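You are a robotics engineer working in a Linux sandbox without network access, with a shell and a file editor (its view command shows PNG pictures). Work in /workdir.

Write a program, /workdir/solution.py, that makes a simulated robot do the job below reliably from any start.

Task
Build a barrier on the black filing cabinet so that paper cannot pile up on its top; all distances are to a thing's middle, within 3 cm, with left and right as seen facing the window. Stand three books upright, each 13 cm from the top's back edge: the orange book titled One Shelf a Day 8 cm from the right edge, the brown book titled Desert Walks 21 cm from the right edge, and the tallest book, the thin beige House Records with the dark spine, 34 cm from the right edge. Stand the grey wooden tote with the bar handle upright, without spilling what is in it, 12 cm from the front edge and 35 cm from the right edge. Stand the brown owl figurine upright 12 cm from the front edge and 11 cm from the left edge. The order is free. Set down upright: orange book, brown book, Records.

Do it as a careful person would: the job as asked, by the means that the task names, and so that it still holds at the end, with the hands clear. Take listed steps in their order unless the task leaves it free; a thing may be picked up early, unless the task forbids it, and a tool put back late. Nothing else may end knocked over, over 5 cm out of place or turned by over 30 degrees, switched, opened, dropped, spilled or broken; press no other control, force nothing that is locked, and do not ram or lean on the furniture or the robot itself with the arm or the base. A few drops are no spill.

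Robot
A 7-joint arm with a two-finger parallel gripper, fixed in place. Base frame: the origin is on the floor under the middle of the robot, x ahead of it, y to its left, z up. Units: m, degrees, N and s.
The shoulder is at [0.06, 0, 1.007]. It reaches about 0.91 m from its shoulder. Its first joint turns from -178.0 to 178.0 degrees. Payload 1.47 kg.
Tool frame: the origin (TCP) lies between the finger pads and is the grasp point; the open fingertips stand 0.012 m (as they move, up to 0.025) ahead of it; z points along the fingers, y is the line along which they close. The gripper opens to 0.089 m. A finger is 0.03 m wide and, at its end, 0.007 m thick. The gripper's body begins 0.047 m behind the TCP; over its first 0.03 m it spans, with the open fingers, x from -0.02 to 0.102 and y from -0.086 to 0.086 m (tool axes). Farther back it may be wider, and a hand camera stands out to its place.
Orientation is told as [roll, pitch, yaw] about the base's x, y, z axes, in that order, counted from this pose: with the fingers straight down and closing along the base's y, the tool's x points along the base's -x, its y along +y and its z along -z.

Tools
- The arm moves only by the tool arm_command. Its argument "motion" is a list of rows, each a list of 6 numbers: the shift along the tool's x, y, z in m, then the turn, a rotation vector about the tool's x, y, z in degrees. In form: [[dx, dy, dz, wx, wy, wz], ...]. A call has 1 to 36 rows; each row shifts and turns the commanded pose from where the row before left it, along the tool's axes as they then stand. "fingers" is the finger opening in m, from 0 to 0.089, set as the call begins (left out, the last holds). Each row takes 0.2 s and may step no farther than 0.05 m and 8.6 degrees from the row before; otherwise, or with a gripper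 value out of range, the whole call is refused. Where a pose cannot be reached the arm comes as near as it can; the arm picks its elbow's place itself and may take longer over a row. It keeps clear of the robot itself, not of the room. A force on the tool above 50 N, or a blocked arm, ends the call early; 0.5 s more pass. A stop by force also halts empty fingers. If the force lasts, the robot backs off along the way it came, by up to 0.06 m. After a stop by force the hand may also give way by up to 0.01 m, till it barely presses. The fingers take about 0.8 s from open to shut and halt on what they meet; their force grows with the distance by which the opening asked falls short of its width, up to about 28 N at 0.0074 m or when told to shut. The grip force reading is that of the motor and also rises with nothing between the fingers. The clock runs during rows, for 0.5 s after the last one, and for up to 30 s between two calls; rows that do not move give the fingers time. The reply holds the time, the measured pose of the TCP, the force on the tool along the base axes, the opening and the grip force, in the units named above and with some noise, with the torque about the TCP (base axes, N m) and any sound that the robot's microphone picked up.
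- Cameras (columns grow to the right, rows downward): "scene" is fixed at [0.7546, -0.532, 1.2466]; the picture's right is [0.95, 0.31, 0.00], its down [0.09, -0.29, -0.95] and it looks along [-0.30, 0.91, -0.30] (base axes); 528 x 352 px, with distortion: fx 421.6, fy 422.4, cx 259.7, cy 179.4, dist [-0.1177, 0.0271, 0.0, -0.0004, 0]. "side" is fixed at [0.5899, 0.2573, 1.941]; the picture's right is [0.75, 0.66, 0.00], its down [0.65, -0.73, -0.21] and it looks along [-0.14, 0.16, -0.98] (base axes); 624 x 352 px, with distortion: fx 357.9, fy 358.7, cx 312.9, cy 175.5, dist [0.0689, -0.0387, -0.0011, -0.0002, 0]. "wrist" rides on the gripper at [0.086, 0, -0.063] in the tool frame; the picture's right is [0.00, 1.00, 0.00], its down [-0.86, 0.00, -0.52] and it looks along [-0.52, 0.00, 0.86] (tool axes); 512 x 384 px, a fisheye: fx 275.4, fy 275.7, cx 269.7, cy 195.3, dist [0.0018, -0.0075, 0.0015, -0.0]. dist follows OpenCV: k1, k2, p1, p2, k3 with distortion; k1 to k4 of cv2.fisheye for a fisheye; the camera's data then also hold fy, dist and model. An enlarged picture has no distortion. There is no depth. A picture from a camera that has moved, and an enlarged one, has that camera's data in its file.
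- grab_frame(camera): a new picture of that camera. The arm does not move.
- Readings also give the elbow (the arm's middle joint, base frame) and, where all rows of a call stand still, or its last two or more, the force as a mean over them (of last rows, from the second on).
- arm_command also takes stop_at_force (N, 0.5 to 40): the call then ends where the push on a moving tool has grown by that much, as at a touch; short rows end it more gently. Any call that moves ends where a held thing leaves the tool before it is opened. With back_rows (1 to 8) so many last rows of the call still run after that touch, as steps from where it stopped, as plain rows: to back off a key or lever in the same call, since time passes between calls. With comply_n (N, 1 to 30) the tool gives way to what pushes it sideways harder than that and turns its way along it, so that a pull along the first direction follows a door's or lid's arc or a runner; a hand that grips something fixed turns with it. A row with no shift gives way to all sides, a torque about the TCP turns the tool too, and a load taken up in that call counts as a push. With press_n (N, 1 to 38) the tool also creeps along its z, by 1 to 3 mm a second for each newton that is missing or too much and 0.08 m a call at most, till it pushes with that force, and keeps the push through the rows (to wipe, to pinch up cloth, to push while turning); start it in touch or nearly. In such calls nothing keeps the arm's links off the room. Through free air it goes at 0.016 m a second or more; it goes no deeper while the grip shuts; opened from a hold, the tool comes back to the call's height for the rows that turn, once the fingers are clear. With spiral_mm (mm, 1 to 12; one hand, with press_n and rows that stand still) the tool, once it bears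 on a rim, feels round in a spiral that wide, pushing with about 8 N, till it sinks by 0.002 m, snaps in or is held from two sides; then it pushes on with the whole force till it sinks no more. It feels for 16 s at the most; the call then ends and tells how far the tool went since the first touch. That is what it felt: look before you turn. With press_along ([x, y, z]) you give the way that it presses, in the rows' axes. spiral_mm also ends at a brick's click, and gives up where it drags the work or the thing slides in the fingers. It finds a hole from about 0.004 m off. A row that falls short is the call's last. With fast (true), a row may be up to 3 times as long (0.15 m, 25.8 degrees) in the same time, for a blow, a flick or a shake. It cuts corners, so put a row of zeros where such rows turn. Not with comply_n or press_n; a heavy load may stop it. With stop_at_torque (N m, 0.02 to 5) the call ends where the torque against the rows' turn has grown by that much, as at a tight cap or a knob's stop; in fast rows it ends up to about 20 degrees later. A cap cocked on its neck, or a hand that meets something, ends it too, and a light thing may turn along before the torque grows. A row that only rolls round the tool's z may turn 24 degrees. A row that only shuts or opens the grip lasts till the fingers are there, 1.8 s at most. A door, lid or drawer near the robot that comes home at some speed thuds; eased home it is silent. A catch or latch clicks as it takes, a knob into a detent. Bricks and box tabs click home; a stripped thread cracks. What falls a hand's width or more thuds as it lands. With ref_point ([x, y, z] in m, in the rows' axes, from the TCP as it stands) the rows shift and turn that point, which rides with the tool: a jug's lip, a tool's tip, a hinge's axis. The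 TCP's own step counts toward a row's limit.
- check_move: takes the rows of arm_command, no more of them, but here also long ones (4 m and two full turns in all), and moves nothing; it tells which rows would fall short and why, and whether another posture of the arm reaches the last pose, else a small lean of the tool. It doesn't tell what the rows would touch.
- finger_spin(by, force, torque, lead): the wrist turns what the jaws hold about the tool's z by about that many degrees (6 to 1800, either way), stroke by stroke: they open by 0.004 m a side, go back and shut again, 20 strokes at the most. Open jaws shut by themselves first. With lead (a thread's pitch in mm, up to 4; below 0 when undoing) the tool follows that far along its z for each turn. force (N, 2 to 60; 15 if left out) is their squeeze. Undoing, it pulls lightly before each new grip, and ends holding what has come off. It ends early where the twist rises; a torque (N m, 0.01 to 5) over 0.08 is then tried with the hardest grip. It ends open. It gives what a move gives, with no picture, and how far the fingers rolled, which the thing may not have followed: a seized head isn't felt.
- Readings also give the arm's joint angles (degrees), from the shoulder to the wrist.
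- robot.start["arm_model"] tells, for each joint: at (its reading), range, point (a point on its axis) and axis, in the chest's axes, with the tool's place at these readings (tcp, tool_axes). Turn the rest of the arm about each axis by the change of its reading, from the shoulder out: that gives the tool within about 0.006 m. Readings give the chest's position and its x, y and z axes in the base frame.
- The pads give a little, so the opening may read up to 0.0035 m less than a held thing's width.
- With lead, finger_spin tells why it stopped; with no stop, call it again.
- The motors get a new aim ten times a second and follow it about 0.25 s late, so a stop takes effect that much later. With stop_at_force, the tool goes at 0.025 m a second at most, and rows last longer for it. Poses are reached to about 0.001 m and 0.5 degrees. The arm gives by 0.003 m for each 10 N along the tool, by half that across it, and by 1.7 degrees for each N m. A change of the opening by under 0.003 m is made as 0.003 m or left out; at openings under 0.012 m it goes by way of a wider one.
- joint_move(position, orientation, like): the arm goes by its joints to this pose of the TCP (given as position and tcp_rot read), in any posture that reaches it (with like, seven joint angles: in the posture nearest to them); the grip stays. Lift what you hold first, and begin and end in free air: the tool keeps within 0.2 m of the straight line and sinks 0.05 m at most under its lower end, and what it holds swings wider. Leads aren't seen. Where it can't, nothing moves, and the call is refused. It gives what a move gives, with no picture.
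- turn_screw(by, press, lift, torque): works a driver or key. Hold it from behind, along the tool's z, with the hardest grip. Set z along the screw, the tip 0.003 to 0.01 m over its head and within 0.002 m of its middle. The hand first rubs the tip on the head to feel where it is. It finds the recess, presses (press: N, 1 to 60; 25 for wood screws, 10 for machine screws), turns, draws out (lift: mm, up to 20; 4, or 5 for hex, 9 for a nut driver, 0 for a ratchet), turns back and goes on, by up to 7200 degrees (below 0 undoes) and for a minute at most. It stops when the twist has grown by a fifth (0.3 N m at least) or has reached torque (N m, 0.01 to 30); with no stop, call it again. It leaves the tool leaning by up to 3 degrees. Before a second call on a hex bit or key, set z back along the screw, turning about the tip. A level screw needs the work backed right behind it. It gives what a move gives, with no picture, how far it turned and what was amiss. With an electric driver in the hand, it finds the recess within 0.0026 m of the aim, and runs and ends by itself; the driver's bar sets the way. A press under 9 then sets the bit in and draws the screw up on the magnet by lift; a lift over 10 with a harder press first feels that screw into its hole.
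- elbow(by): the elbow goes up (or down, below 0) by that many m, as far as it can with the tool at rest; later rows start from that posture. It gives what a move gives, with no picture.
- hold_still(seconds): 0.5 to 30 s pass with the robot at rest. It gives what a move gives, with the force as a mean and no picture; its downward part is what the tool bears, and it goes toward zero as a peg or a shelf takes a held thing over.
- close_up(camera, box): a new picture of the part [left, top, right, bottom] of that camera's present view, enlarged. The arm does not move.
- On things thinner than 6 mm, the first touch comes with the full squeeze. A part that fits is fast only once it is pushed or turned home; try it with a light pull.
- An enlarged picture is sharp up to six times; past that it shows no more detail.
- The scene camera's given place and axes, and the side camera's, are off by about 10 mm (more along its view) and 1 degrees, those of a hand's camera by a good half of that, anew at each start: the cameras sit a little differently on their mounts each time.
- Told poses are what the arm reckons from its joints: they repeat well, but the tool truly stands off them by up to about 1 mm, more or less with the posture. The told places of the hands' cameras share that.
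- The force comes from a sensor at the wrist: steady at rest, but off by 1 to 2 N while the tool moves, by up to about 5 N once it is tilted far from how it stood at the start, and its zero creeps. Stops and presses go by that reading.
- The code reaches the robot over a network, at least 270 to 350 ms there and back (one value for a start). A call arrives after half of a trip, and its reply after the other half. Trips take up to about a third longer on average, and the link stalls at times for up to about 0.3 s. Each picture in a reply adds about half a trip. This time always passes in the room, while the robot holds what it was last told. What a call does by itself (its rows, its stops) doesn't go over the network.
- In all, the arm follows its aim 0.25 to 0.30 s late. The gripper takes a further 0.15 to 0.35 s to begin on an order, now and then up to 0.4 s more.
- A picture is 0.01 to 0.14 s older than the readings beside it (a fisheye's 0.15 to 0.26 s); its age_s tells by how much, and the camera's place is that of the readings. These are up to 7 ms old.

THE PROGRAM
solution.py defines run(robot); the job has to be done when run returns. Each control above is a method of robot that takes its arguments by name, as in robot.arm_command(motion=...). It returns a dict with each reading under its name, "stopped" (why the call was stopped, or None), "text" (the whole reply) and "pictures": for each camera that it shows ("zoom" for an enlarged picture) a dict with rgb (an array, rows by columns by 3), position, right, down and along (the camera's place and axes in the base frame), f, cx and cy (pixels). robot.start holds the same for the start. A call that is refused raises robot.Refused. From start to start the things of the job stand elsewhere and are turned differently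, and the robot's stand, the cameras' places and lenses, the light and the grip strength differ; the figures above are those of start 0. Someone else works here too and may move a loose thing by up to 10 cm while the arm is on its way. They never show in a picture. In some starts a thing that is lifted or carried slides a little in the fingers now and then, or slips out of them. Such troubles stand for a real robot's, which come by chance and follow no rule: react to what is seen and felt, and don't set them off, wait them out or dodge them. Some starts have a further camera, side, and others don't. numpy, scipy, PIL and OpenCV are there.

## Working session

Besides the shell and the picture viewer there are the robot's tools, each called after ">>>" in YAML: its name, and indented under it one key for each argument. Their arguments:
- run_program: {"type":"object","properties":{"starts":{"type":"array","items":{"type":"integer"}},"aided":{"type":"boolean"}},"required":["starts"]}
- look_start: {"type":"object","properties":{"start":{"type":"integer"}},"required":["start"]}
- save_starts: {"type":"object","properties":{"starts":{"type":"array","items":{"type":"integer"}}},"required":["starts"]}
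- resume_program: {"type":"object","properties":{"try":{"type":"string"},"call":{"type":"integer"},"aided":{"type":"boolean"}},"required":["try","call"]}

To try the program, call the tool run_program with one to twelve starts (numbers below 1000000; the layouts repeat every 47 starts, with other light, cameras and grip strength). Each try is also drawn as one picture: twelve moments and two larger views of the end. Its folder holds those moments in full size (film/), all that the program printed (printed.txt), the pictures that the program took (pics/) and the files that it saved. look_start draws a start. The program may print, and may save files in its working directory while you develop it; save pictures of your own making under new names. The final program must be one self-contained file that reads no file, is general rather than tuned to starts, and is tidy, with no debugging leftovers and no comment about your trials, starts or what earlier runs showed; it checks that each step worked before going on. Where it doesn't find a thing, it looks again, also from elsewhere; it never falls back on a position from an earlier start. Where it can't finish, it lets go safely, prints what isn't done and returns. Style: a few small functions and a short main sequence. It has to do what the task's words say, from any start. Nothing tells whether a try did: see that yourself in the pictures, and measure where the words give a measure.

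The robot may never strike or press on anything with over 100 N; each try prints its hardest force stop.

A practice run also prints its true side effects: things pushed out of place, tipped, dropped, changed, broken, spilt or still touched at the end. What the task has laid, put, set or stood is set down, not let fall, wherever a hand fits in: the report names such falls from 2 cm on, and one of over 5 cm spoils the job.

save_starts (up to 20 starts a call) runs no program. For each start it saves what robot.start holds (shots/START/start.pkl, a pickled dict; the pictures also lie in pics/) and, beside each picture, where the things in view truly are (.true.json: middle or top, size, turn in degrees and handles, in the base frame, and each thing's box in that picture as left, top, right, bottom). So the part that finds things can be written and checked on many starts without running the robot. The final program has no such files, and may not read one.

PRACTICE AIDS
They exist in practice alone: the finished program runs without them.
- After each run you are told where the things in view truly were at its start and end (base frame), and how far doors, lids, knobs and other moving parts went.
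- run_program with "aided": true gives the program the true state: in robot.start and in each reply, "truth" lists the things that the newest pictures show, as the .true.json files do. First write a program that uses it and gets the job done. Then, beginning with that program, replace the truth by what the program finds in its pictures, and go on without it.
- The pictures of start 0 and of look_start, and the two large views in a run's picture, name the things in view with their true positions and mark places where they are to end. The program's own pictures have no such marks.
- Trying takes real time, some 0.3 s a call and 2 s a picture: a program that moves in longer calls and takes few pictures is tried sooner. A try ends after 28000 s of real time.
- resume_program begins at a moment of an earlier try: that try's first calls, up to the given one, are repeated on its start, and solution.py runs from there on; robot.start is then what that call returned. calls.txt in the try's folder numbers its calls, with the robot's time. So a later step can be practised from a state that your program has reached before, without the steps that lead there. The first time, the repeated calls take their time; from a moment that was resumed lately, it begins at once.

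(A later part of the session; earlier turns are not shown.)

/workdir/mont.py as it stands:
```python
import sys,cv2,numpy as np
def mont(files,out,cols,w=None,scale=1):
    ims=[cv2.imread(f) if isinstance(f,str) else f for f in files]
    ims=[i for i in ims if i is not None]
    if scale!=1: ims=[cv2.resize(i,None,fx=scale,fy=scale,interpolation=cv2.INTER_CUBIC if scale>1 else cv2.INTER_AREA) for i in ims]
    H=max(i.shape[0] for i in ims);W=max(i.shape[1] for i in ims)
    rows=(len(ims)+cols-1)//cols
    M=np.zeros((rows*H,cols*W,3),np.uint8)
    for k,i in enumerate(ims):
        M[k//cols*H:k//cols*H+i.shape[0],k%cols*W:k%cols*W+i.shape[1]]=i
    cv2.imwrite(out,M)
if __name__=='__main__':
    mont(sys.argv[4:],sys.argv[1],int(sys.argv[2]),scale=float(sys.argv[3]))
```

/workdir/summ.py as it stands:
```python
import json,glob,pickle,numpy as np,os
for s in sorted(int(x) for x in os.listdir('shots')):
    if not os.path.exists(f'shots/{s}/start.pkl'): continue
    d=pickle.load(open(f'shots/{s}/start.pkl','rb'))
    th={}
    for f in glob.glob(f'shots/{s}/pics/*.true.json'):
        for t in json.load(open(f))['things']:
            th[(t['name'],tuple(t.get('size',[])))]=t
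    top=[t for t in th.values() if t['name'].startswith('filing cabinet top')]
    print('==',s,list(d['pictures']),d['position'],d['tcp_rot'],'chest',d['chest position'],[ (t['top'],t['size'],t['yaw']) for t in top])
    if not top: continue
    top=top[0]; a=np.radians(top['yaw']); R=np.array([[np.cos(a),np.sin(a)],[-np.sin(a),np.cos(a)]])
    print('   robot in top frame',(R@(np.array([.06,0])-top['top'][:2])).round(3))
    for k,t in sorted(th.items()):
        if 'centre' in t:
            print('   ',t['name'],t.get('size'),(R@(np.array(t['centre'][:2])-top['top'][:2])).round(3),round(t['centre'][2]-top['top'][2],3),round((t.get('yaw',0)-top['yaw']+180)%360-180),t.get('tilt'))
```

View /workdir/v/a.png

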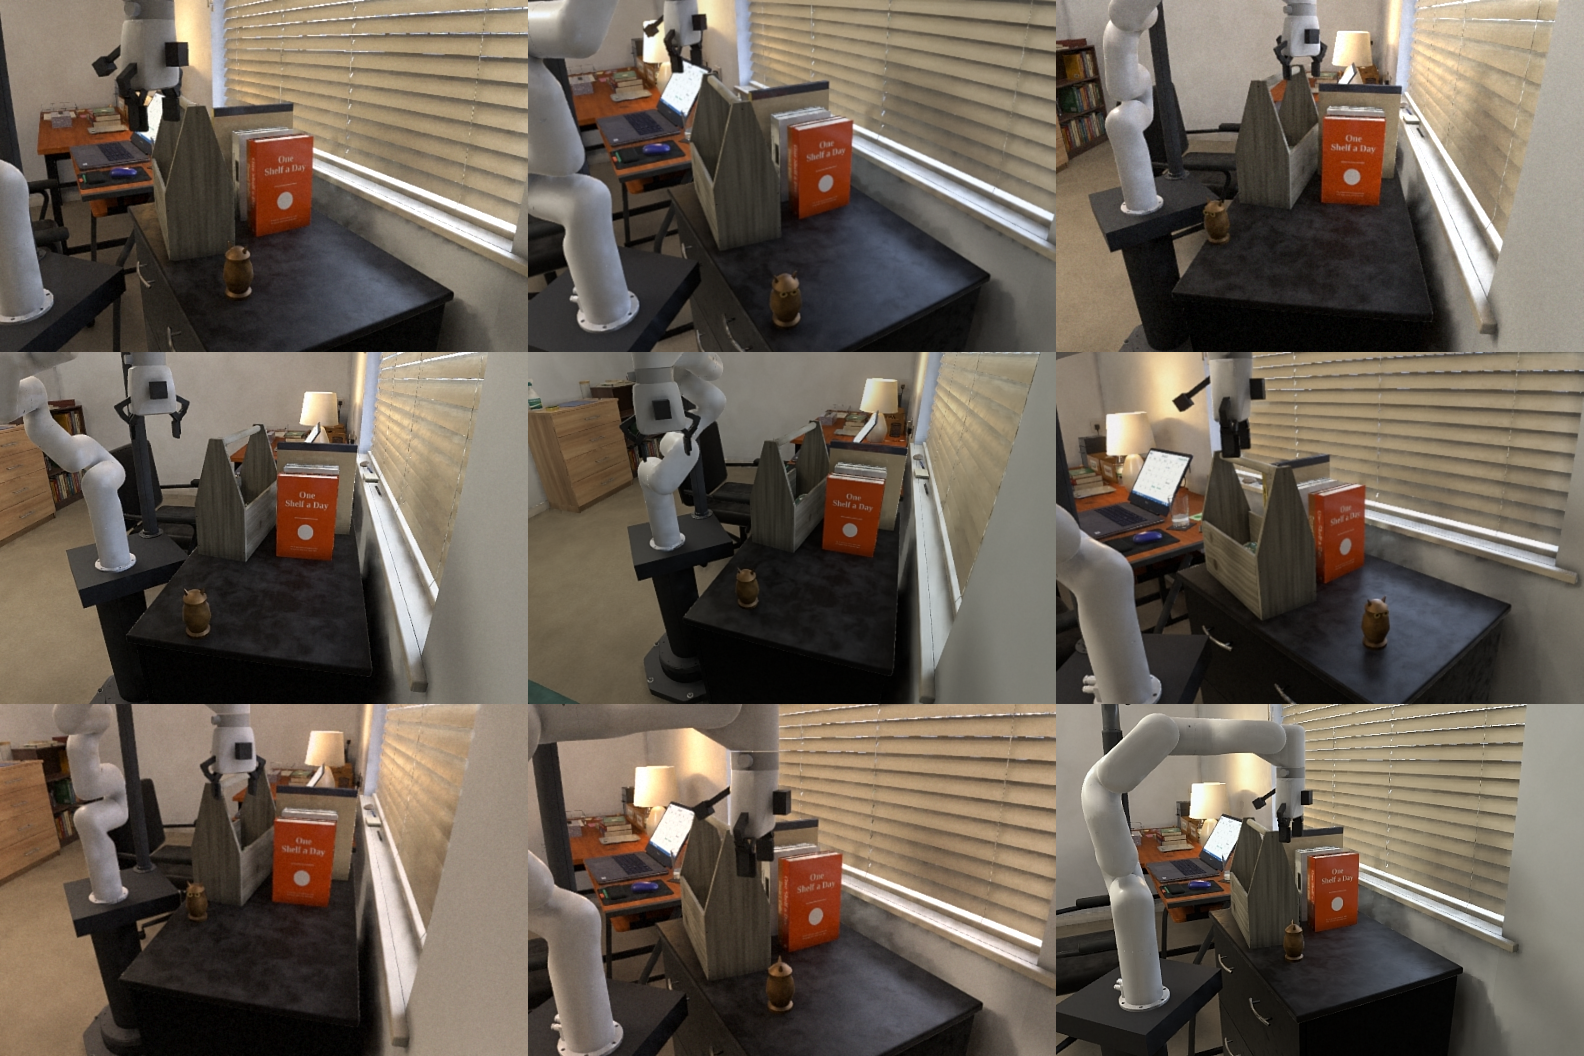

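View /workdir/v/b.png

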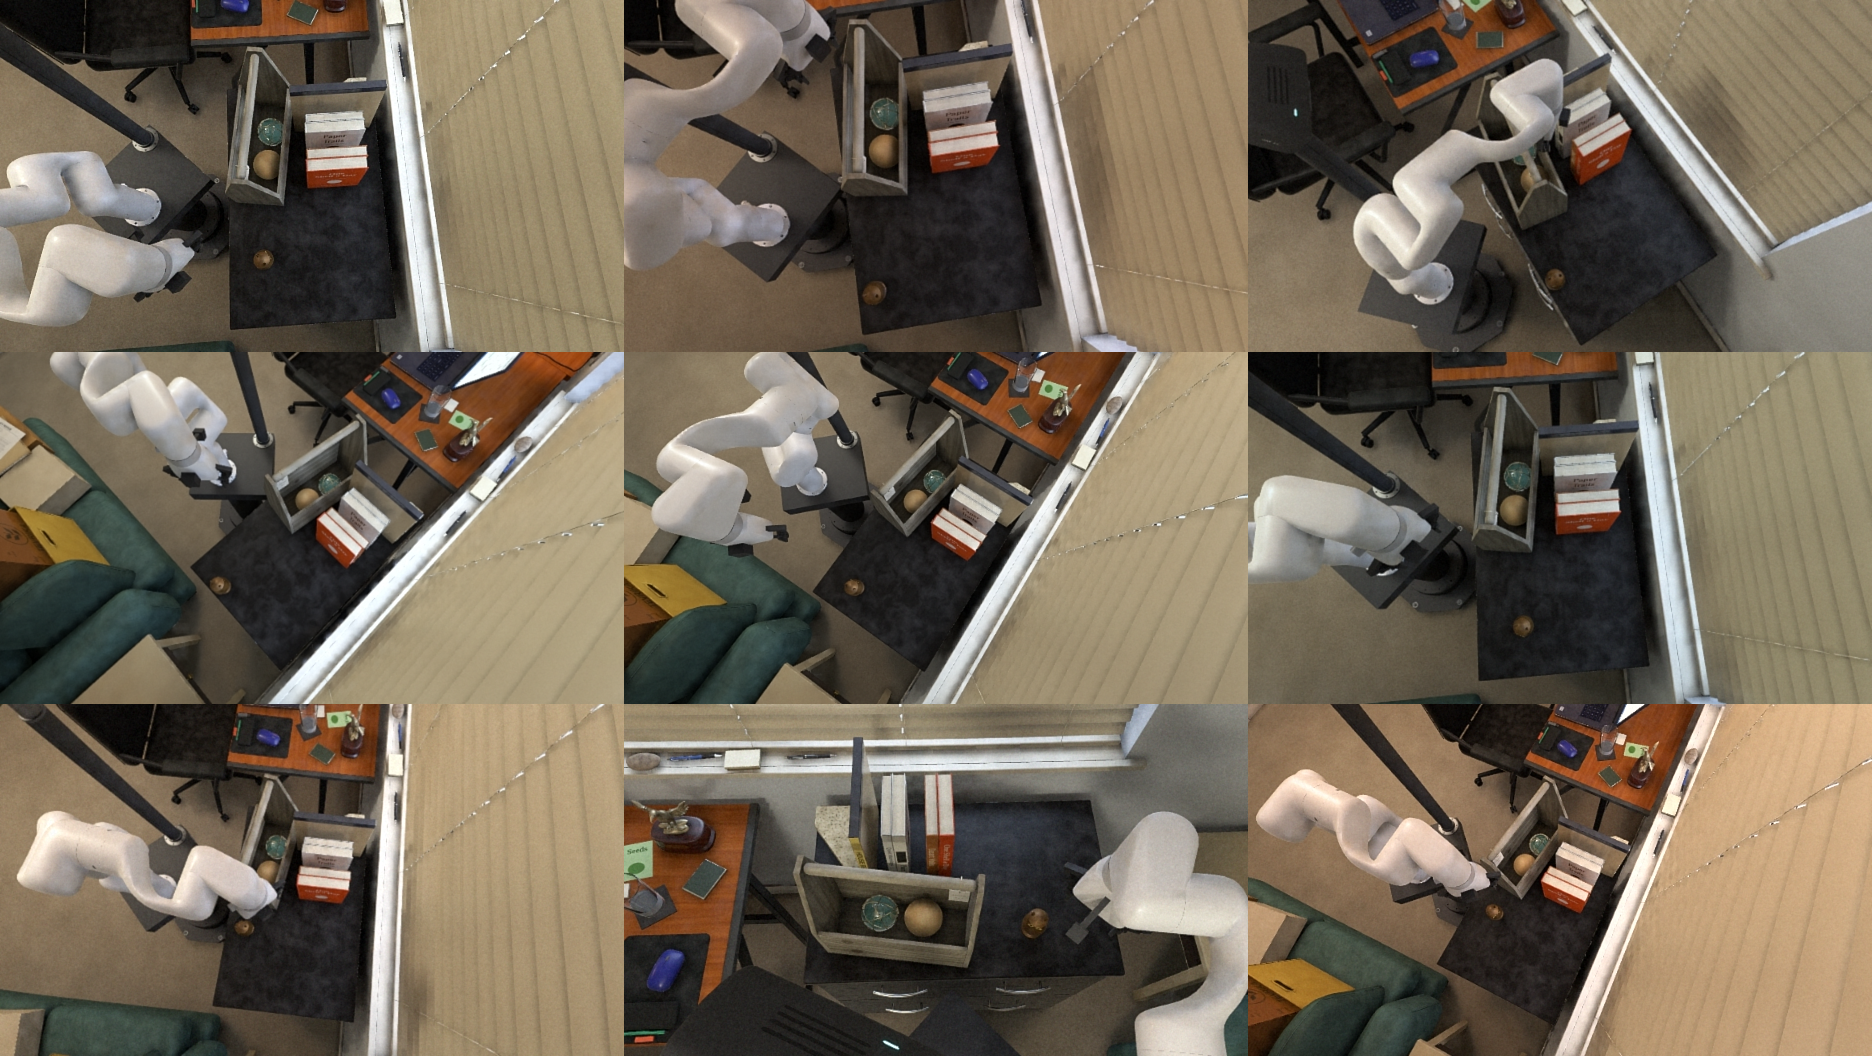

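View /workdir/v/c.png

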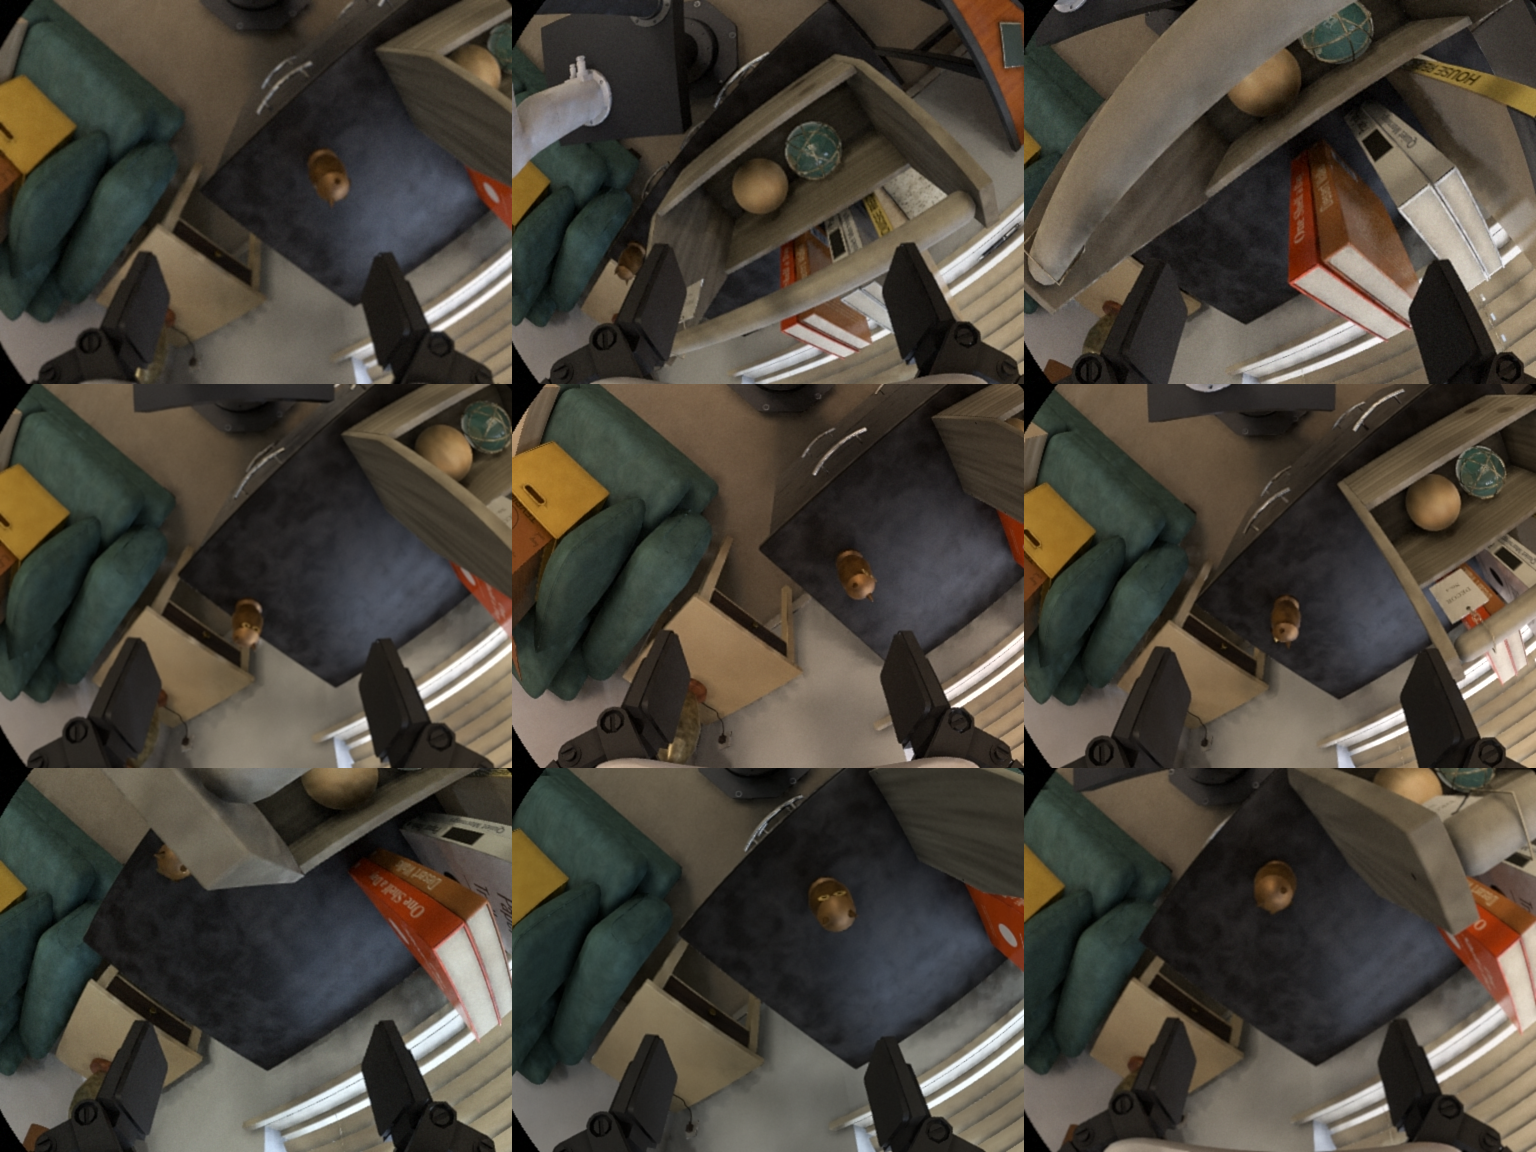

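>>> save_starts:
  starts: [40,41,42,43,44,45,46,52,64,1000,20001,300002]

```text
shots/40: start.pkl, pics/000_scene.true.json, pics/000_wrist.true.json, pics/000_side.true.json
shots/41: start.pkl, pics/000_scene.true.json, pics/000_wrist.true.json, pics/000_side.true.json
shots/42: start.pkl, pics/000_scene.true.json, pics/000_wrist.true.json, pics/000_side.true.json
shots/43: start.pkl, pics/000_scene.true.json, pics/000_wrist.true.json, pics/000_side.true.json
start 44: the simulator could not run this start; take another
shots/45: start.pkl, pics/000_scene.true.json, pics/000_wrist.true.json, pics/000_side.true.json
shots/46: start.pkl, pics/000_scene.true.json, pics/000_wrist.true.json, pics/000_side.true.json
shots/52: start.pkl, pics/000_scene.true.json, pics/000_wrist.true.json, pics/000_side.true.json
shots/64: start.pkl, pics/000_scene.true.json, pics/000_wrist.true.json, pics/000_side.true.json
shots/1000: start.pkl, pics/000_scene.true.json, pics/000_wrist.true.json, pics/000_side.true.json
shots/20001: start.pkl, pics/000_scene.true.json, pics/000_wrist.true.json, pics/000_side.true.json
shots/300002: start.pkl, pics/000_scene.true.json, pics/000_wrist.true.json, pics/000_side.true.json
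```

```bash
cd /workdir; mkdir -p dev; cat > dev/base.py <<'E'
import pickle, time
import numpy as np, cv2
from scipy.spatial.transform import Rotation as Rot
R0=np.diag([-1.,1,-1])
def pose(r): return np.array(r['position'],float), Rot.from_euler('xyz',r['tcp_rot'],degrees=True).as_matrix()@R0
def rz(a): return Rot.from_euler('z',a,degrees=True).as_matrix()
def rx(a): return Rot.from_euler('x',a,degrees=True).as_matrix()
def ry(a): return Rot.from_euler('y',a,degrees=True).as_matrix()
class A:
    def __init__(s,robot):
        s.r=robot; s.last=robot.start; s.p,s.R=pose(robot.start); s.log=[]
        s.truth={}
        s.note(robot.start)
    def note(s,r):
        if 'position' in r:
            s.last=r; s.p,s.R=pose(r)
        for t in r.get('truth',[]) or []:
            s.truth[(t['name'],tuple(t.get('size',[])))]=t
        s.log.append(r)
        return r
    def frame(s):
        t=[t for k,t in s.truth.items() if k[0]=='filing cabinet top'][0]
        s.O=np.array(t['top']); s.C=rz(t['yaw'])
    def thing(s,name,th=None):
        t=[t for k,t in s.truth.items() if k[0]==name and (th is None or k[1][0]==th)][0]
        return s.C.T@(np.array(t['centre'])-s.O), t['yaw']+45, t['tilt']
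    def here(s): return s.C.T@(s.p-s.O)
    def rows(s,p,R,step=.04,turn=7):
        d=p-s.p; w=Rot.from_matrix(s.R.T@R).as_rotvec()
        n=int(max(1,np.ceil(np.linalg.norm(d)/step),np.ceil(np.degrees(np.linalg.norm(w))/turn)))
        return [list((s.R@Rot.from_rotvec(w*i/n).as_matrix()).T@d/n)+list(np.degrees(w)/n) for i in range(n)]
    def go(s,p,R=None,step=.04,turn=7,**kw):
        p=s.O+s.C@np.array(p,float); R=s.R if R is None else s.C@R
        rows=s.rows(p,R,step,turn)
        for i in range(0,len(rows),36):
            r=s.note(s.r.arm_command(motion=[[float(x) for x in row] for row in rows[i:i+36]],**kw))
            if r['stopped']: break
        print('go',(s.C.T@(p-s.O)).round(4),'at',s.here().round(4),'angerr %.1f'%np.degrees(Rot.from_matrix(R.T@s.R).magnitude()),'F',(s.C.T@r['force']).round(1),'T',(s.C.T@r['ft_torque']).round(2),'op',r['opening'],r['grasp_force'],r['stopped'],r['joint angles'],r['clock'])
        return r
    def grip(s,w,n=1):
        r=s.note(s.r.arm_command(motion=[[0]*6]*n,fingers=w))
        print('grip',w,'at',s.here().round(4),'F',(s.C.T@r['force']).round(1),'T',(s.C.T@r['ft_torque']).round(2),'op',r['opening'],r['grasp_force'],r['stopped'],r['clock'])
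        return r
    def pic(s,c): return s.note(s.r.grab_frame(camera=c))
    def zoom(s,c,box): return s.note(s.r.close_up(camera=c,box=[int(b) for b in box]))
    def save(s): pickle.dump(s.log,open('log.pkl','wb'))
def tool(yaw,tilt=0):
    """yaw: direction of tool x (camera side) in the top's frame; tilt: fingers lean toward the camera side"""
    return rz(yaw+180)@R0@ry(tilt)
def project(c,P):
    q=(np.atleast_2d(P)-c['position'])@np.array([c['right'],c['down'],c['along']]).T
    x,y=q[:,0]/q[:,2],q[:,1]/q[:,2]
    return np.c_[c['f']*x+c['cx'],c['f']*y+c['cy']]
E
cat > dev/e1.py <<'E'
def run(robot):
    a=A(robot); a.frame()
    t=time.time()
    r=a.go(a.here()*[1,1,0]+[0,0,.47])
    print(r['text']); print(list(r), list(r['pictures']))
    a.go([.2,-.15,.47],tool(180))
    a.go([.2,-.15,.40],tool(90))
    r=a.pic('scene'); print(r['text']); print(list(r))
    c=r['pictures']['scene']; x,y=project(c,a.p+[0,0,.12])[0]
    a.go([.2,-.05,.2],tool(90))
    x,y=project(c,a.p+[0,0,.12])[0]
    r=a.zoom('scene',[x-150,y-100,x+150,y+100]); print(r['text']); print({k:v for k,v in r['pictures']['zoom'].items() if k!='rgb'},r['pictures']['zoom']['rgb'].shape)
    a.grip(0.0)
    x2,y2=project(c,a.p+[0,0,.03])[0]
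    a.zoom('scene',[x2-60,y2-40,x2+60,y2+40])
    a.go([.2,-.05,.2],tool(170))
    a.zoom('scene',[x2-60,y2-40,x2+60,y2+40])
    a.grip(0.05)
    a.zoom('scene',[x2-60,y2-40,x2+60,y2+40])
    a.grip(0.089)
    a.zoom('scene',[x-150,y-100,x+150,y+100])
    a.go([.2,-.05,.47],tool(90))
    for p,R in [([0.1,-.05,.5],tool(90,25)),([-.1,-.05,.5],tool(90,25)),([-.05,.05,.42],tool(90,30)),([-.05,.05,.42],tool(90,30))]:
        a.go(p,R); a.pic('wrist')
    r=a.zoom('wrist',[170,100,370,250]);print({k:v for k,v in r['pictures']['zoom'].items() if k!='rgb'},r['pictures']['zoom']['rgb'].shape)
    print(time.time()-t)
    a.save()
E
cat dev/base.py dev/e1.py > solution.py; python3 summ.py | grep -A1 '==' | tail -40
```

```text
   robot in top frame [ 0.098 -0.547]
--
== 38 ['scene', 'wrist', 'side'] [0.194, 0.4372, 1.1674] [0.0, 0.0, 0.0] chest [0.0001, 0.0001, 1.007] [([0.484, 0.421, 0.78], [0.76, 0.48], -45.0)]
   robot in top frame [-0.002 -0.598]
--
== 39 ['scene', 'wrist', 'side'] [0.0953, 0.3555, 1.1756] [0.0, 0.3, 0.0] chest [-0.0, -0.0, 1.0071] [([0.378, 0.385, 0.78], [0.76, 0.48], -45.0)]
   robot in top frame [ 0.047 -0.497]
--
== 40 ['scene', 'wrist', 'side'] [0.3647, 0.0141, 1.1166] [0.0, 0.0, 0.1] chest [0.0, -0.0002, 1.0073] [([0.413, 0.421, 0.78], [0.76, 0.48], -45.0)]
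   robot in top frame [ 0.048 -0.547]
--
== 41 ['scene', 'wrist', 'side'] [0.2989, 0.347, 1.1838] [-0.1, 0.1, -0.1] chest [0.0001, -0.0001, 1.007] [([0.449, 0.386, 0.78], [0.76, 0.48], -45.0)]
   robot in top frame [-0.002 -0.548]
--
== 42 ['scene', 'wrist', 'side'] [0.3381, 0.4134, 1.0876] [0.0, 0.0, 0.0] chest [0.0, 0.0, 1.007] [([0.413, 0.421, 0.78], [0.76, 0.48], -45.0)]
   robot in top frame [ 0.048 -0.547]
--
== 43 ['scene', 'wrist', 'side'] [0.2989, 0.1153, 1.1837] [0.0, 0.0, -0.1] chest [0.0, 0.0, 1.0071] [([0.413, 0.421, 0.78], [0.76, 0.48], -45.0)]
   robot in top frame [ 0.048 -0.547]
--
== 45 ['scene', 'wrist', 'side'] [0.0653, 0.3861, 1.1012] [0.0, 0.0, 0.0] chest [-0.0001, 0.0001, 1.007] [([0.378, 0.385, 0.78], [0.76, 0.48], -45.0)]
   robot in top frame [ 0.047 -0.497]
--
== 46 ['scene', 'wrist', 'side'] [0.0268, 0.4307, 1.1028] [0.1, 0.0, 0.1] chest [0.0, 0.0, 1.0071] [([0.413, 0.421, 0.78], [0.76, 0.48], -45.0)]
   robot in top frame [ 0.048 -0.547]
--
== 52 ['scene', 'wrist', 'side'] [-0.0092, 0.4628, 1.1515] [0.1, 0.0, 0.0] chest [-0.0001, 0.0001, 1.007] [([0.414, 0.421, 0.78], [0.76, 0.48], -45.0)]
   robot in top frame [ 0.047 -0.548]
--
== 64 ['scene', 'wrist', 'side'] [0.0825, 0.392, 1.1297] [0.0, 0.0, 0.0] chest [-0.0, 0.0002, 1.0069] [([0.484, 0.421, 0.78], [0.76, 0.48], -45.0)]
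   robot in top frame [-0.002 -0.598]
--
== 1000 ['scene', 'wrist', 'side'] [0.2088, 0.3683, 1.1758] [-0.1, 0.0, 0.0] chest [0.0, -0.0, 1.007] [([0.449, 0.386, 0.78], [0.76, 0.48], -45.0)]
   robot in top frame [-0.002 -0.548]
--
== 20001 ['scene', 'wrist', 'side'] [0.3117, 0.3424, 1.1558] [0.0, 0.0, 0.0] chest [0.0001, 0.0, 1.0069] [([0.378, 0.386, 0.78], [0.76, 0.48], -45.0)]
   robot in top frame [ 0.048 -0.498]
--
== 300002 ['scene', 'wrist', 'side'] [0.3905, 0.0189, 1.0907] [-0.3, -0.2, 0.1] chest [0.0001, 0.0001, 1.007] [([0.378, 0.386, 0.78], [0.76, 0.48], -45.0)]
   robot in top frame [ 0.048 -0.498]
```

>>> run_program:
  starts: [2]
  aided: true

```text
start 2: the program ran to its end; ended at 34 s after 24 calls; force stops 0; side effects: none; picture: runs/004_start2/film.png
truly, at the start (base frame, m): hardback book middle [0.483, 0.478, 0.904], turned -45.0 degrees; filing cabinet top top [0.449, 0.386, 0.78], turned -45.0 degrees; hardback book middle [0.462, 0.503, 0.902], turned -45.0 degrees; record book middle [0.357, 0.623, 0.932], turned -45.0 degrees; wooden tote middle [0.249, 0.405, 0.955], turned -53.0 degrees; owl figurine middle [0.432, 0.089, 0.831], turned 29.0 degrees; hang tag middle [0.329, 0.3, 1.08], turned to 0.0 degrees (shut -80.0, open 80.0); hardback book middle [0.41, 0.555, 0.903], turned -45.0 degrees; hardback book middle [0.391, 0.575, 0.903], turned -45.0 degrees; wooden ball middle [0.299, 0.374, 0.837], turned -15.0 degrees; glass float ball middle [0.233, 0.461, 0.837], turned -15.0 degrees; granite wedge middle [0.303, 0.694, 0.794], turned -45.0 degrees
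truly, at the end (base frame, m): hardback book middle [0.483, 0.478, 0.904], turned -45.0 degrees; filing cabinet top top [0.449, 0.386, 0.78], turned -45.0 degrees; hardback book middle [0.462, 0.503, 0.902], turned -45.0 degrees; record book middle [0.357, 0.623, 0.932], turned -45.0 degrees; wooden tote middle [0.249, 0.405, 0.955], turned -53.0 degrees; owl figurine middle [0.432, 0.089, 0.831], turned 29.0 degrees; hang tag middle [0.329, 0.3, 1.08], turned to 0.0 degrees (shut -80.0, open 80.0); hardback book middle [0.41, 0.555, 0.903], turned -45.0 degrees; hardback book middle [0.391, 0.575, 0.903], turned -45.0 degrees; wooden ball middle [0.299, 0.374, 0.837], turned -15.0 degrees; glass float ball middle [0.233, 0.461, 0.837], turned -15.0 degrees; seventh blind slat middle [0.48, 0.891, 1.216], turned to 0.0 degrees (shut 0.0, open 85.0); sixth blind slat middle [0.48, 0.891, 1.17], turned to 0.0 degrees (shut 0.0, open 85.0); eighth blind slat middle [0.48, 0.891, 1.263], turned to 0.0 degrees (shut 0.0, open 85.0); fifth blind slat middle [0.48, 0.891, 1.123], turned to 0.0 degrees (shut 0.0, open 85.0); ninth blind slat middle [0.48, 0.891, 1.309], turned to 0.0 degrees (shut 0.0, open 85.0)
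truly, parts that move: hang tag turns from -80 (shut) to 80 (open) degrees: 0 at the start, 0 to 0 on the way, 0 at the end; seventh blind slat turns from 0 (shut) to 85 (open) degrees: 0 at the start, 0 to 0 on the way, 0 at the end; sixth blind slat turns from 0 (shut) to 85 (open) degrees: 0 at the start, 0 to 0 on the way, 0 at the end; eighth blind slat turns from 0 (shut) to 85 (open) degrees: 0 at the start, 0 to 0 on the way, 0 at the end; fifth blind slat turns from 0 (shut) to 85 (open) degrees: 0 at the start, 0 to 0 on the way, 0 at the end; ninth blind slat turns from 0 (shut) to 85 (open) degrees: 0 at the start, 0 to 0 on the way, 0 at the end
'chest axes', 'truth', 'pictures'] []
go [ 0.2  -0.15  0.47] at [ 0.2005 -0.1498  0.4698] angerr 0.3 F [-0.3  0.3  0.1] T [-0.04 -0.05  0.  ] op 0.0887 0.1 None [30.3, 6.8, -14.1, 60.5, 1.5, 113.0, -118.1] 4.0
go [ 0.2  -0.15  0.4 ] at [ 0.1995 -0.1499  0.3992] angerr 0.3 F [-0.3 -0.   0.1] T [-0.01 -0.05  0.01] op 0.0887 0.0 None [31.3, -1.9, -12.6, 83.8, -0.7, 98.2, -26.4] 7.4
taken
['stopped', 'text', 'taken', 'truth', 'pictures']
go [ 0.2  -0.05  0.2 ] at [ 0.1988 -0.0489  0.2006] angerr 0.2 F [-0.1 -0.1  0.1] T [ 0.01 -0.01  0.  ] op 0.0887 0.1 None [37.5, 13.1, -16.3, 99.0, 4.2, 68.5, -24.9] 10.2
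1.68 times; it has an f, cx and cy of its own
{'position': array([ 1.1569, -0.2011,  1.2745]), 'right': array([0.6242, 0.7813, 0.    ]), 'down': array([ 0.3204, -0.256 , -0.912 ]), 'along': array([-0.7125,  0.5693, -0.4101]), 'f': 615.3, 'cx': 314.3, 'cy': 302.1, 'age_s': 0.121} (354, 528, 3)
grip 0.0 at [ 0.199  -0.0492  0.2006] F [-0.4 -0.1  0.2] T [ 0.01 -0.06  0.  ] op 0.0 14.5 None 12.9
go [ 0.2  -0.05  0.2 ] at [ 0.2001 -0.0498  0.201 ] angerr 0.2 F [-0.1 -0.   0. ] T [ 0.   -0.03  0.  ] op 0.0 14.2 None [29.5, 12.7, -7.4, 98.9, 1.7, 68.6, -103.5] 16.6
grip 0.05 at [ 0.2002 -0.0499  0.201 ] F [-0.2 -0.1  0. ] T [ 0.01 -0.04  0.  ] op 0.0499 0.0 None 18.7
grip 0.089 at [ 0.2001 -0.0498  0.201 ] F [-0.2 -0.2  0.2] T [ 0.03 -0.04  0.  ] op 0.0887 0.1 None 21.0
go [ 0.2  -0.05  0.47] at [ 0.1997 -0.0516  0.4394] angerr 8.9 F [-0.3 -0.  -0.4] T [ 0.01 -0.05  0.01] op 0.0887 0.0 None [25.4, 37.5, -11.7, 18.1, 8.5, 124.2, -32.9] 24.6
go [ 0.1  -0.05  0.5 ] at [ 0.1001 -0.0509  0.4995] angerr 0.5 F [-0.2 -0.1  0. ] T [ 0.01 -0.03  0.  ] op 0.0887 0.2 None [40.7, -4.3, -9.3, 78.1, 5.1, 82.2, -13.1] 26.5
go [-0.1  -0.05  0.5 ] at [-0.0998 -0.0503  0.5007] angerr 0.4 F [-0.3 -0.1 -0.1] T [ 0.02 -0.04 -0.01] op 0.0887 0.0 None [50.1, -4.9, 8.0, 78.9, -5.1, 81.3, 12.9] 29.0
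go [-0.05  0.05  0.42] at [-0.0506  0.0502  0.4192] angerr 0.4 F [-0.6 -0.  -0.2] T [ 0.01 -0.08 -0.04] op 0.0887 0.0 None [45.9, 3.3, 4.7, 86.5, -3.0, 60.4, 6.2] 31.2
go [-0.05  0.05  0.42] at [-0.0502  0.0502  0.4211] angerr 0.3 F [-0.5 -0.1  0.1] T [ 0.01 -0.06 -0.03] op 0.0887 0.1 None [46.0, 3.2, 4.8, 86.3, -3.6, 60.5, 6.4] 32.7
{'position': array([0.4782, 0.4878, 1.2985]), 'right': array([ 0.7099, -0.7043,  0.0027]), 'down': array([-0.7042, -0.7098,  0.0184]), 'along': array([-0.0111, -0.015 , -0.9998]), 'f': 645.0, 'cx': 255.0, 'cy': 309.8, 'age_s': 0.211} (512, 512, 3)
42.05108428001404
```

```bash
cd /workdir; ls runs/004_start2 runs/004_start2/*/; head -30 runs/004_start2/printed.txt | cut -c1-400; cat runs/004_start2/calls.txt | cut -c1-200
```

```text
runs/004_start2:
calls.txt
film
film.png
log.pkl
pics
printed.txt
solution.py

runs/004_start2/film/:
00_0s.png
01_7s.png
02_7s.png
03_8s.png
04_13s.png
05_13s.png
06_19s.png
07_19s.png
08_25s.png
09_31s.png
10_31s.png
11_34s.png

runs/004_start2/pics/:
000_scene.json
000_scene.png
000_side.json
000_side.png
000_wrist.json
000_wrist.png
005_scene.json
005_scene.png
007_zoom.json
007_zoom.png
010_zoom.json
010_zoom.png
012_zoom.json
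012_zoom.png
015_zoom.json
015_zoom.png
017_zoom.json
017_zoom.png
021_wrist.json
021_wrist.png
023_wrist.json
023_wrist.png
026_wrist.json
026_wrist.png
028_wrist.json
028_wrist.png
029_zoom.json
029_zoom.png
go [-0.1001 -0.0593  0.47  ] at [-0.0999 -0.0598  0.4705] angerr 0.2 F [-0.1 -0.   0.1] T [-0.01 -0.02  0.  ] op 0.0887 0.1 None [55.6, 24.7, 1.5, 33.8, -0.7, 121.4, -123.5] 1.4
clock: 1.4
position: [0.3361, 0.4144, 1.2505]
tcp_rot: [0.2, -0.1, 0.1]
force: [-0.1, 0.1, 0.1]
ft_torque: [-0.02, -0.01, 0.0]
opening: 0.0887
grasp_force: 0.1
joint angles: [55.6, 24.7, 1.5, 33.8, -0.7, 121.4, -123.5]
elbow: [0.155, 0.1409, 1.2509]
joints allow a turn about the tool's z of: [310.0, -50.0]
chest position: [0.0001, 0.0002, 1.0071]
chest axes: [[1.0, 0.0, 0.0], [0.0, 1.0, 0.0], [0.0, 0.0, 1.0]]
['stopped', 'text', 'clock', 'position', 'tcp_rot', 'force', 'ft_torque', 'opening', 'grasp_force', 'joint angles', 'elbow', "joints allow a turn about the tool's z of", 'chest position', 'chest axes', 'truth', 'pictures'] []
go [ 0.2  -0.15  0.47] at [ 0.2005 -0.1498  0.4698] angerr 0.3 F [-0.3  0.3  0.1] T [-0.04 -0.05  0.  ] op 0.0887 0.1 None [30.3, 6.8, -14.1, 60.5, 1.5, 113.0, -118.1] 4.0
go [ 0.2  -0.15  0.4 ] at [ 0.1995 -0.1499  0.3992] angerr 0.3 F [-0.3 -0.   0.1] T [-0.01 -0.05  0.01] op 0.0887 0.0 None [31.3, -1.9, -12.6, 83.8, -0.7, 98.2, -26.4] 7.4
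taken
['stopped', 'text', 'taken', 'truth', 'pictures']
go [ 0.2  -0.05  0.2 ] at [ 0.1988 -0.0489  0.2006] angerr 0.2 F [-0.1 -0.1  0.1] T [ 0.01 -0.01  0.  ] op 0.0887 0.1 None [37.5, 13.1, -16.3, 99.0, 4.2, 68.5, -24.9] 10.2
1.68 times; it has an f, cx and cy of its own
{'position': array([ 1.1569, -0.2011,  1.2745]), 'right': array([0.6242, 0.7813, 0.    ]), 'down': array([ 0.3204, -0.256 , -0.912 ]), 'along': array([-0.7125,  0.5693, -0.4101]), 'f': 615.3, 'cx': 314.3, 'cy': 302.1, 'age_s': 0.121} (354, 528, 3)
grip 0.0 at [ 0.199  -0.0492  0.2006] F [-0.4 -0.1  0.2] T [ 0.01 -0.06  0.  ] op 0.0 14.5 None 12.9
go [ 0.2  -0.05  0.2 ] at [ 0.2001 -0.0498  0.201 ] angerr 0.2 F [-0.1 -0.   0. ] T [ 0.   -0.03  0.  ] op 0.0 14.2 None [29.5, 12.7, -7.4, 98.9, 1.7, 68.6, -103.5] 16.6
grip 0.05 at [ 0.2002 -0.0499  0.201 ] F [-0.2 -0.1  0. ] T [ 0.01 -0.04  0.  ] op 0.0499 0.0 None 18.7
grip 0.089 at [ 0.2001 -0.0498  0.201 ] F [-0.2 -0.2  0.2] T [ 0.03 -0.04  0.  ] op 0.0887 0.1 None 21.0
go [ 0.2  -0.05  0.47] at [ 0.1997 -0.0516  0.4394] angerr 8.9 F [-0.3 -0.  -0.4] T [ 0.01 -0.05  0.01] op 0.0887 0.0 None [25.4, 37.5, -11.7, 18.1, 8.5, 124.2, -32.9] 24.6
go [ 0.1  -0.05  0.5 ] at [ 0.1001 -0.0509  0.4995] angerr 0.5 F [-0.2 -0.1  0. ] T [ 0.01 -0.03  0.  ] op 0.0887 0.2 None [40.7, -4.3, -9.3, 78.1, 5.1, 82.2, -13.1] 26.5
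go [-0.1  -0.05  0.5 ] at [-0.0998 -0.0503  0.5007] angerr 0.4 F [-0.3 -0.1 -0.1] T [ 0.02 -0.04 -0.01] op 0.0887 0.0 None [50.1, -4.9, 8.0, 78.9, -5.1, 81.3, 12.9] 29.0
go [-0.05  0.05  0.42] at [-0.0506  0.0502  0.4192] angerr 0.4 F [-0.6 -0.  -0.2] T [ 0.01 -0.08 -0.04] op 0.0887 0.0 None [45.9, 3.3, 4.7, 86.5, -3.0, 60.4, 6.2] 31.2
go [-0.05  0.05  0.42] at [-0.0502  0.0502  0.4211] angerr 0.3 F [-0.5 -0.1  0.1] T [ 0.01 -0.06 -0.03] op 0.0887 0.1 None [46.0, 3.2, 4.8, 86.3, -3.6, 60.5, 6.4] 32.7
1 1.4 s arm_command
2 4.0 s arm_command
3 7.4 s arm_command
4 7.7 s grab_frame
5 10.2 s arm_command
6 10.5 s close_up
7 12.9 s arm_command
8 13.2 s close_up
9 16.6 s arm_command
10 16.9 s close_up
11 18.7 s arm_command
12 19.0 s close_up
13 21.0 s arm_command
14 21.3 s close_up
15 24.6 s arm_command
16 26.5 s arm_command
17 26.8 s grab_frame
18 29.0 s arm_command
19 29.3 s grab_frame
20 31.2 s arm_command
21 31.5 s grab_frame
22 32.7 s arm_command
23 33.0 s grab_frame
24 33.5 s close_up
```

View /workdir/runs/004_start2/film.png

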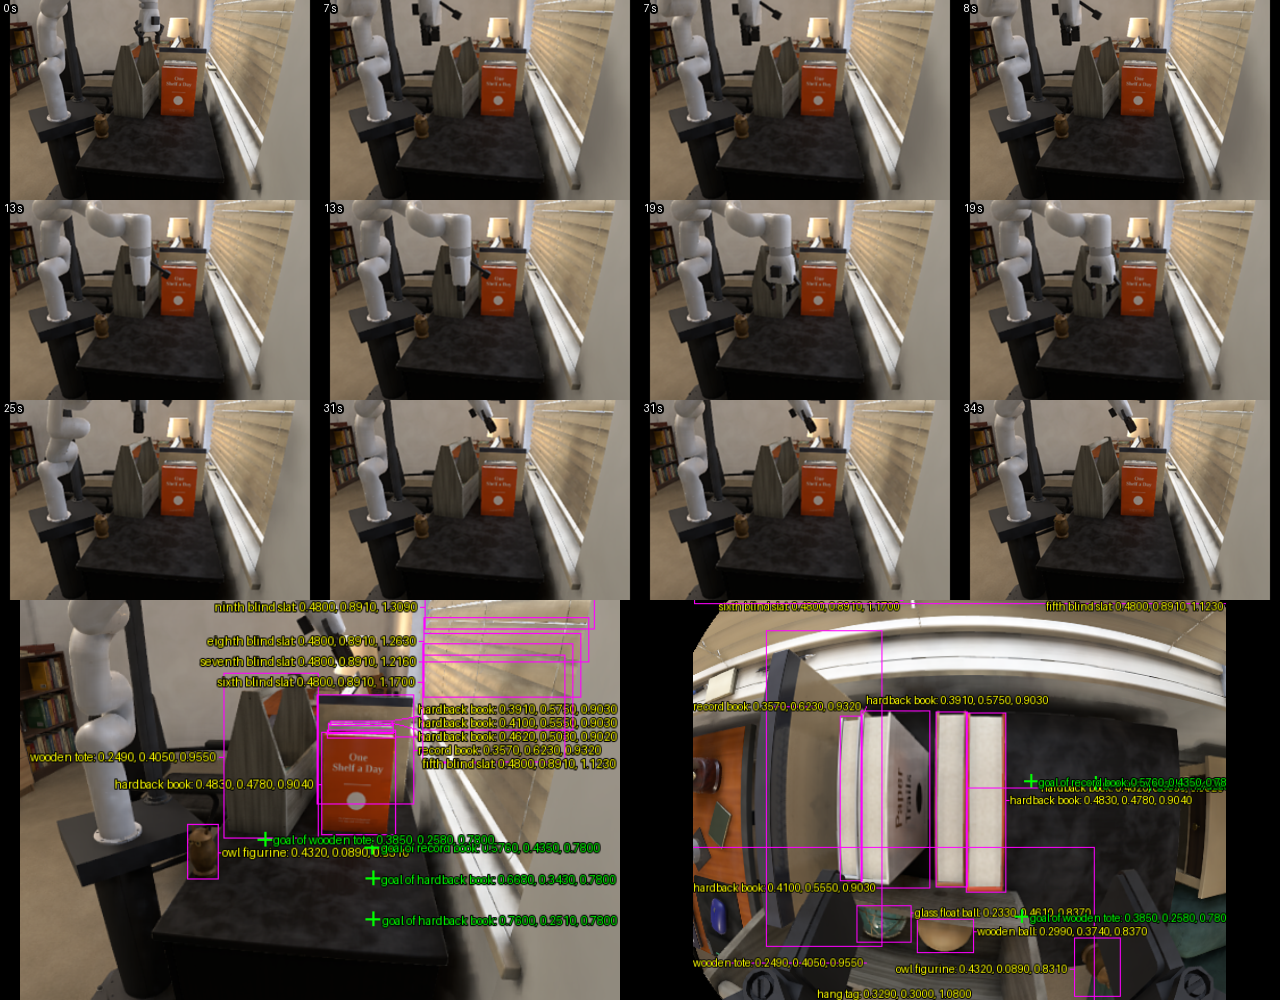

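```bash
cd /workdir; P=runs/004_start2/pics; python3 mont.py v/a.png 3 1.2 $P/{007,010,012,015,017}_zoom.png; python3 mont.py v/b.png 2 1.3 $P/{021,023,028}_wrist.png $P/029_zoom.png; for i in 007 010 012 015 017; do cat $P/${i}_zoom.json; echo; done
```

```text
{"position": [1.1569, -0.2011, 1.2745], "right": [0.6242, 0.7813, 0.0], "down": [0.3204, -0.256, -0.912], "along": [-0.7125, 0.5693, -0.4101], "f": 615.3, "cx": 314.3, "cy": 302.1, "age_s": 0.121}
{"position": [1.1569, -0.2011, 1.2745], "right": [0.6242, 0.7813, 0.0], "down": [0.3204, -0.256, -0.912], "along": [-0.7125, 0.5693, -0.4101], "f": 1599.2, "cx": 382.0, "cy": 297.6, "age_s": 0.086}
{"position": [1.1569, -0.2011, 1.2745], "right": [0.6242, 0.7813, 0.0], "down": [0.3204, -0.256, -0.912], "along": [-0.7125, 0.5693, -0.4101], "f": 1599.2, "cx": 382.0, "cy": 297.6, "age_s": 0.114}
{"position": [1.1569, -0.2011, 1.2745], "right": [0.6242, 0.7813, 0.0], "down": [0.3204, -0.256, -0.912], "along": [-0.7125, 0.5693, -0.4101], "f": 1599.2, "cx": 382.0, "cy": 297.6, "age_s": 0.119}
{"position": [1.1569, -0.2011, 1.2745], "right": [0.6242, 0.7813, 0.0], "down": [0.3204, -0.256, -0.912], "along": [-0.7125, 0.5693, -0.4101], "f": 615.3, "cx": 314.3, "cy": 302.1, "age_s": 0.123}
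```

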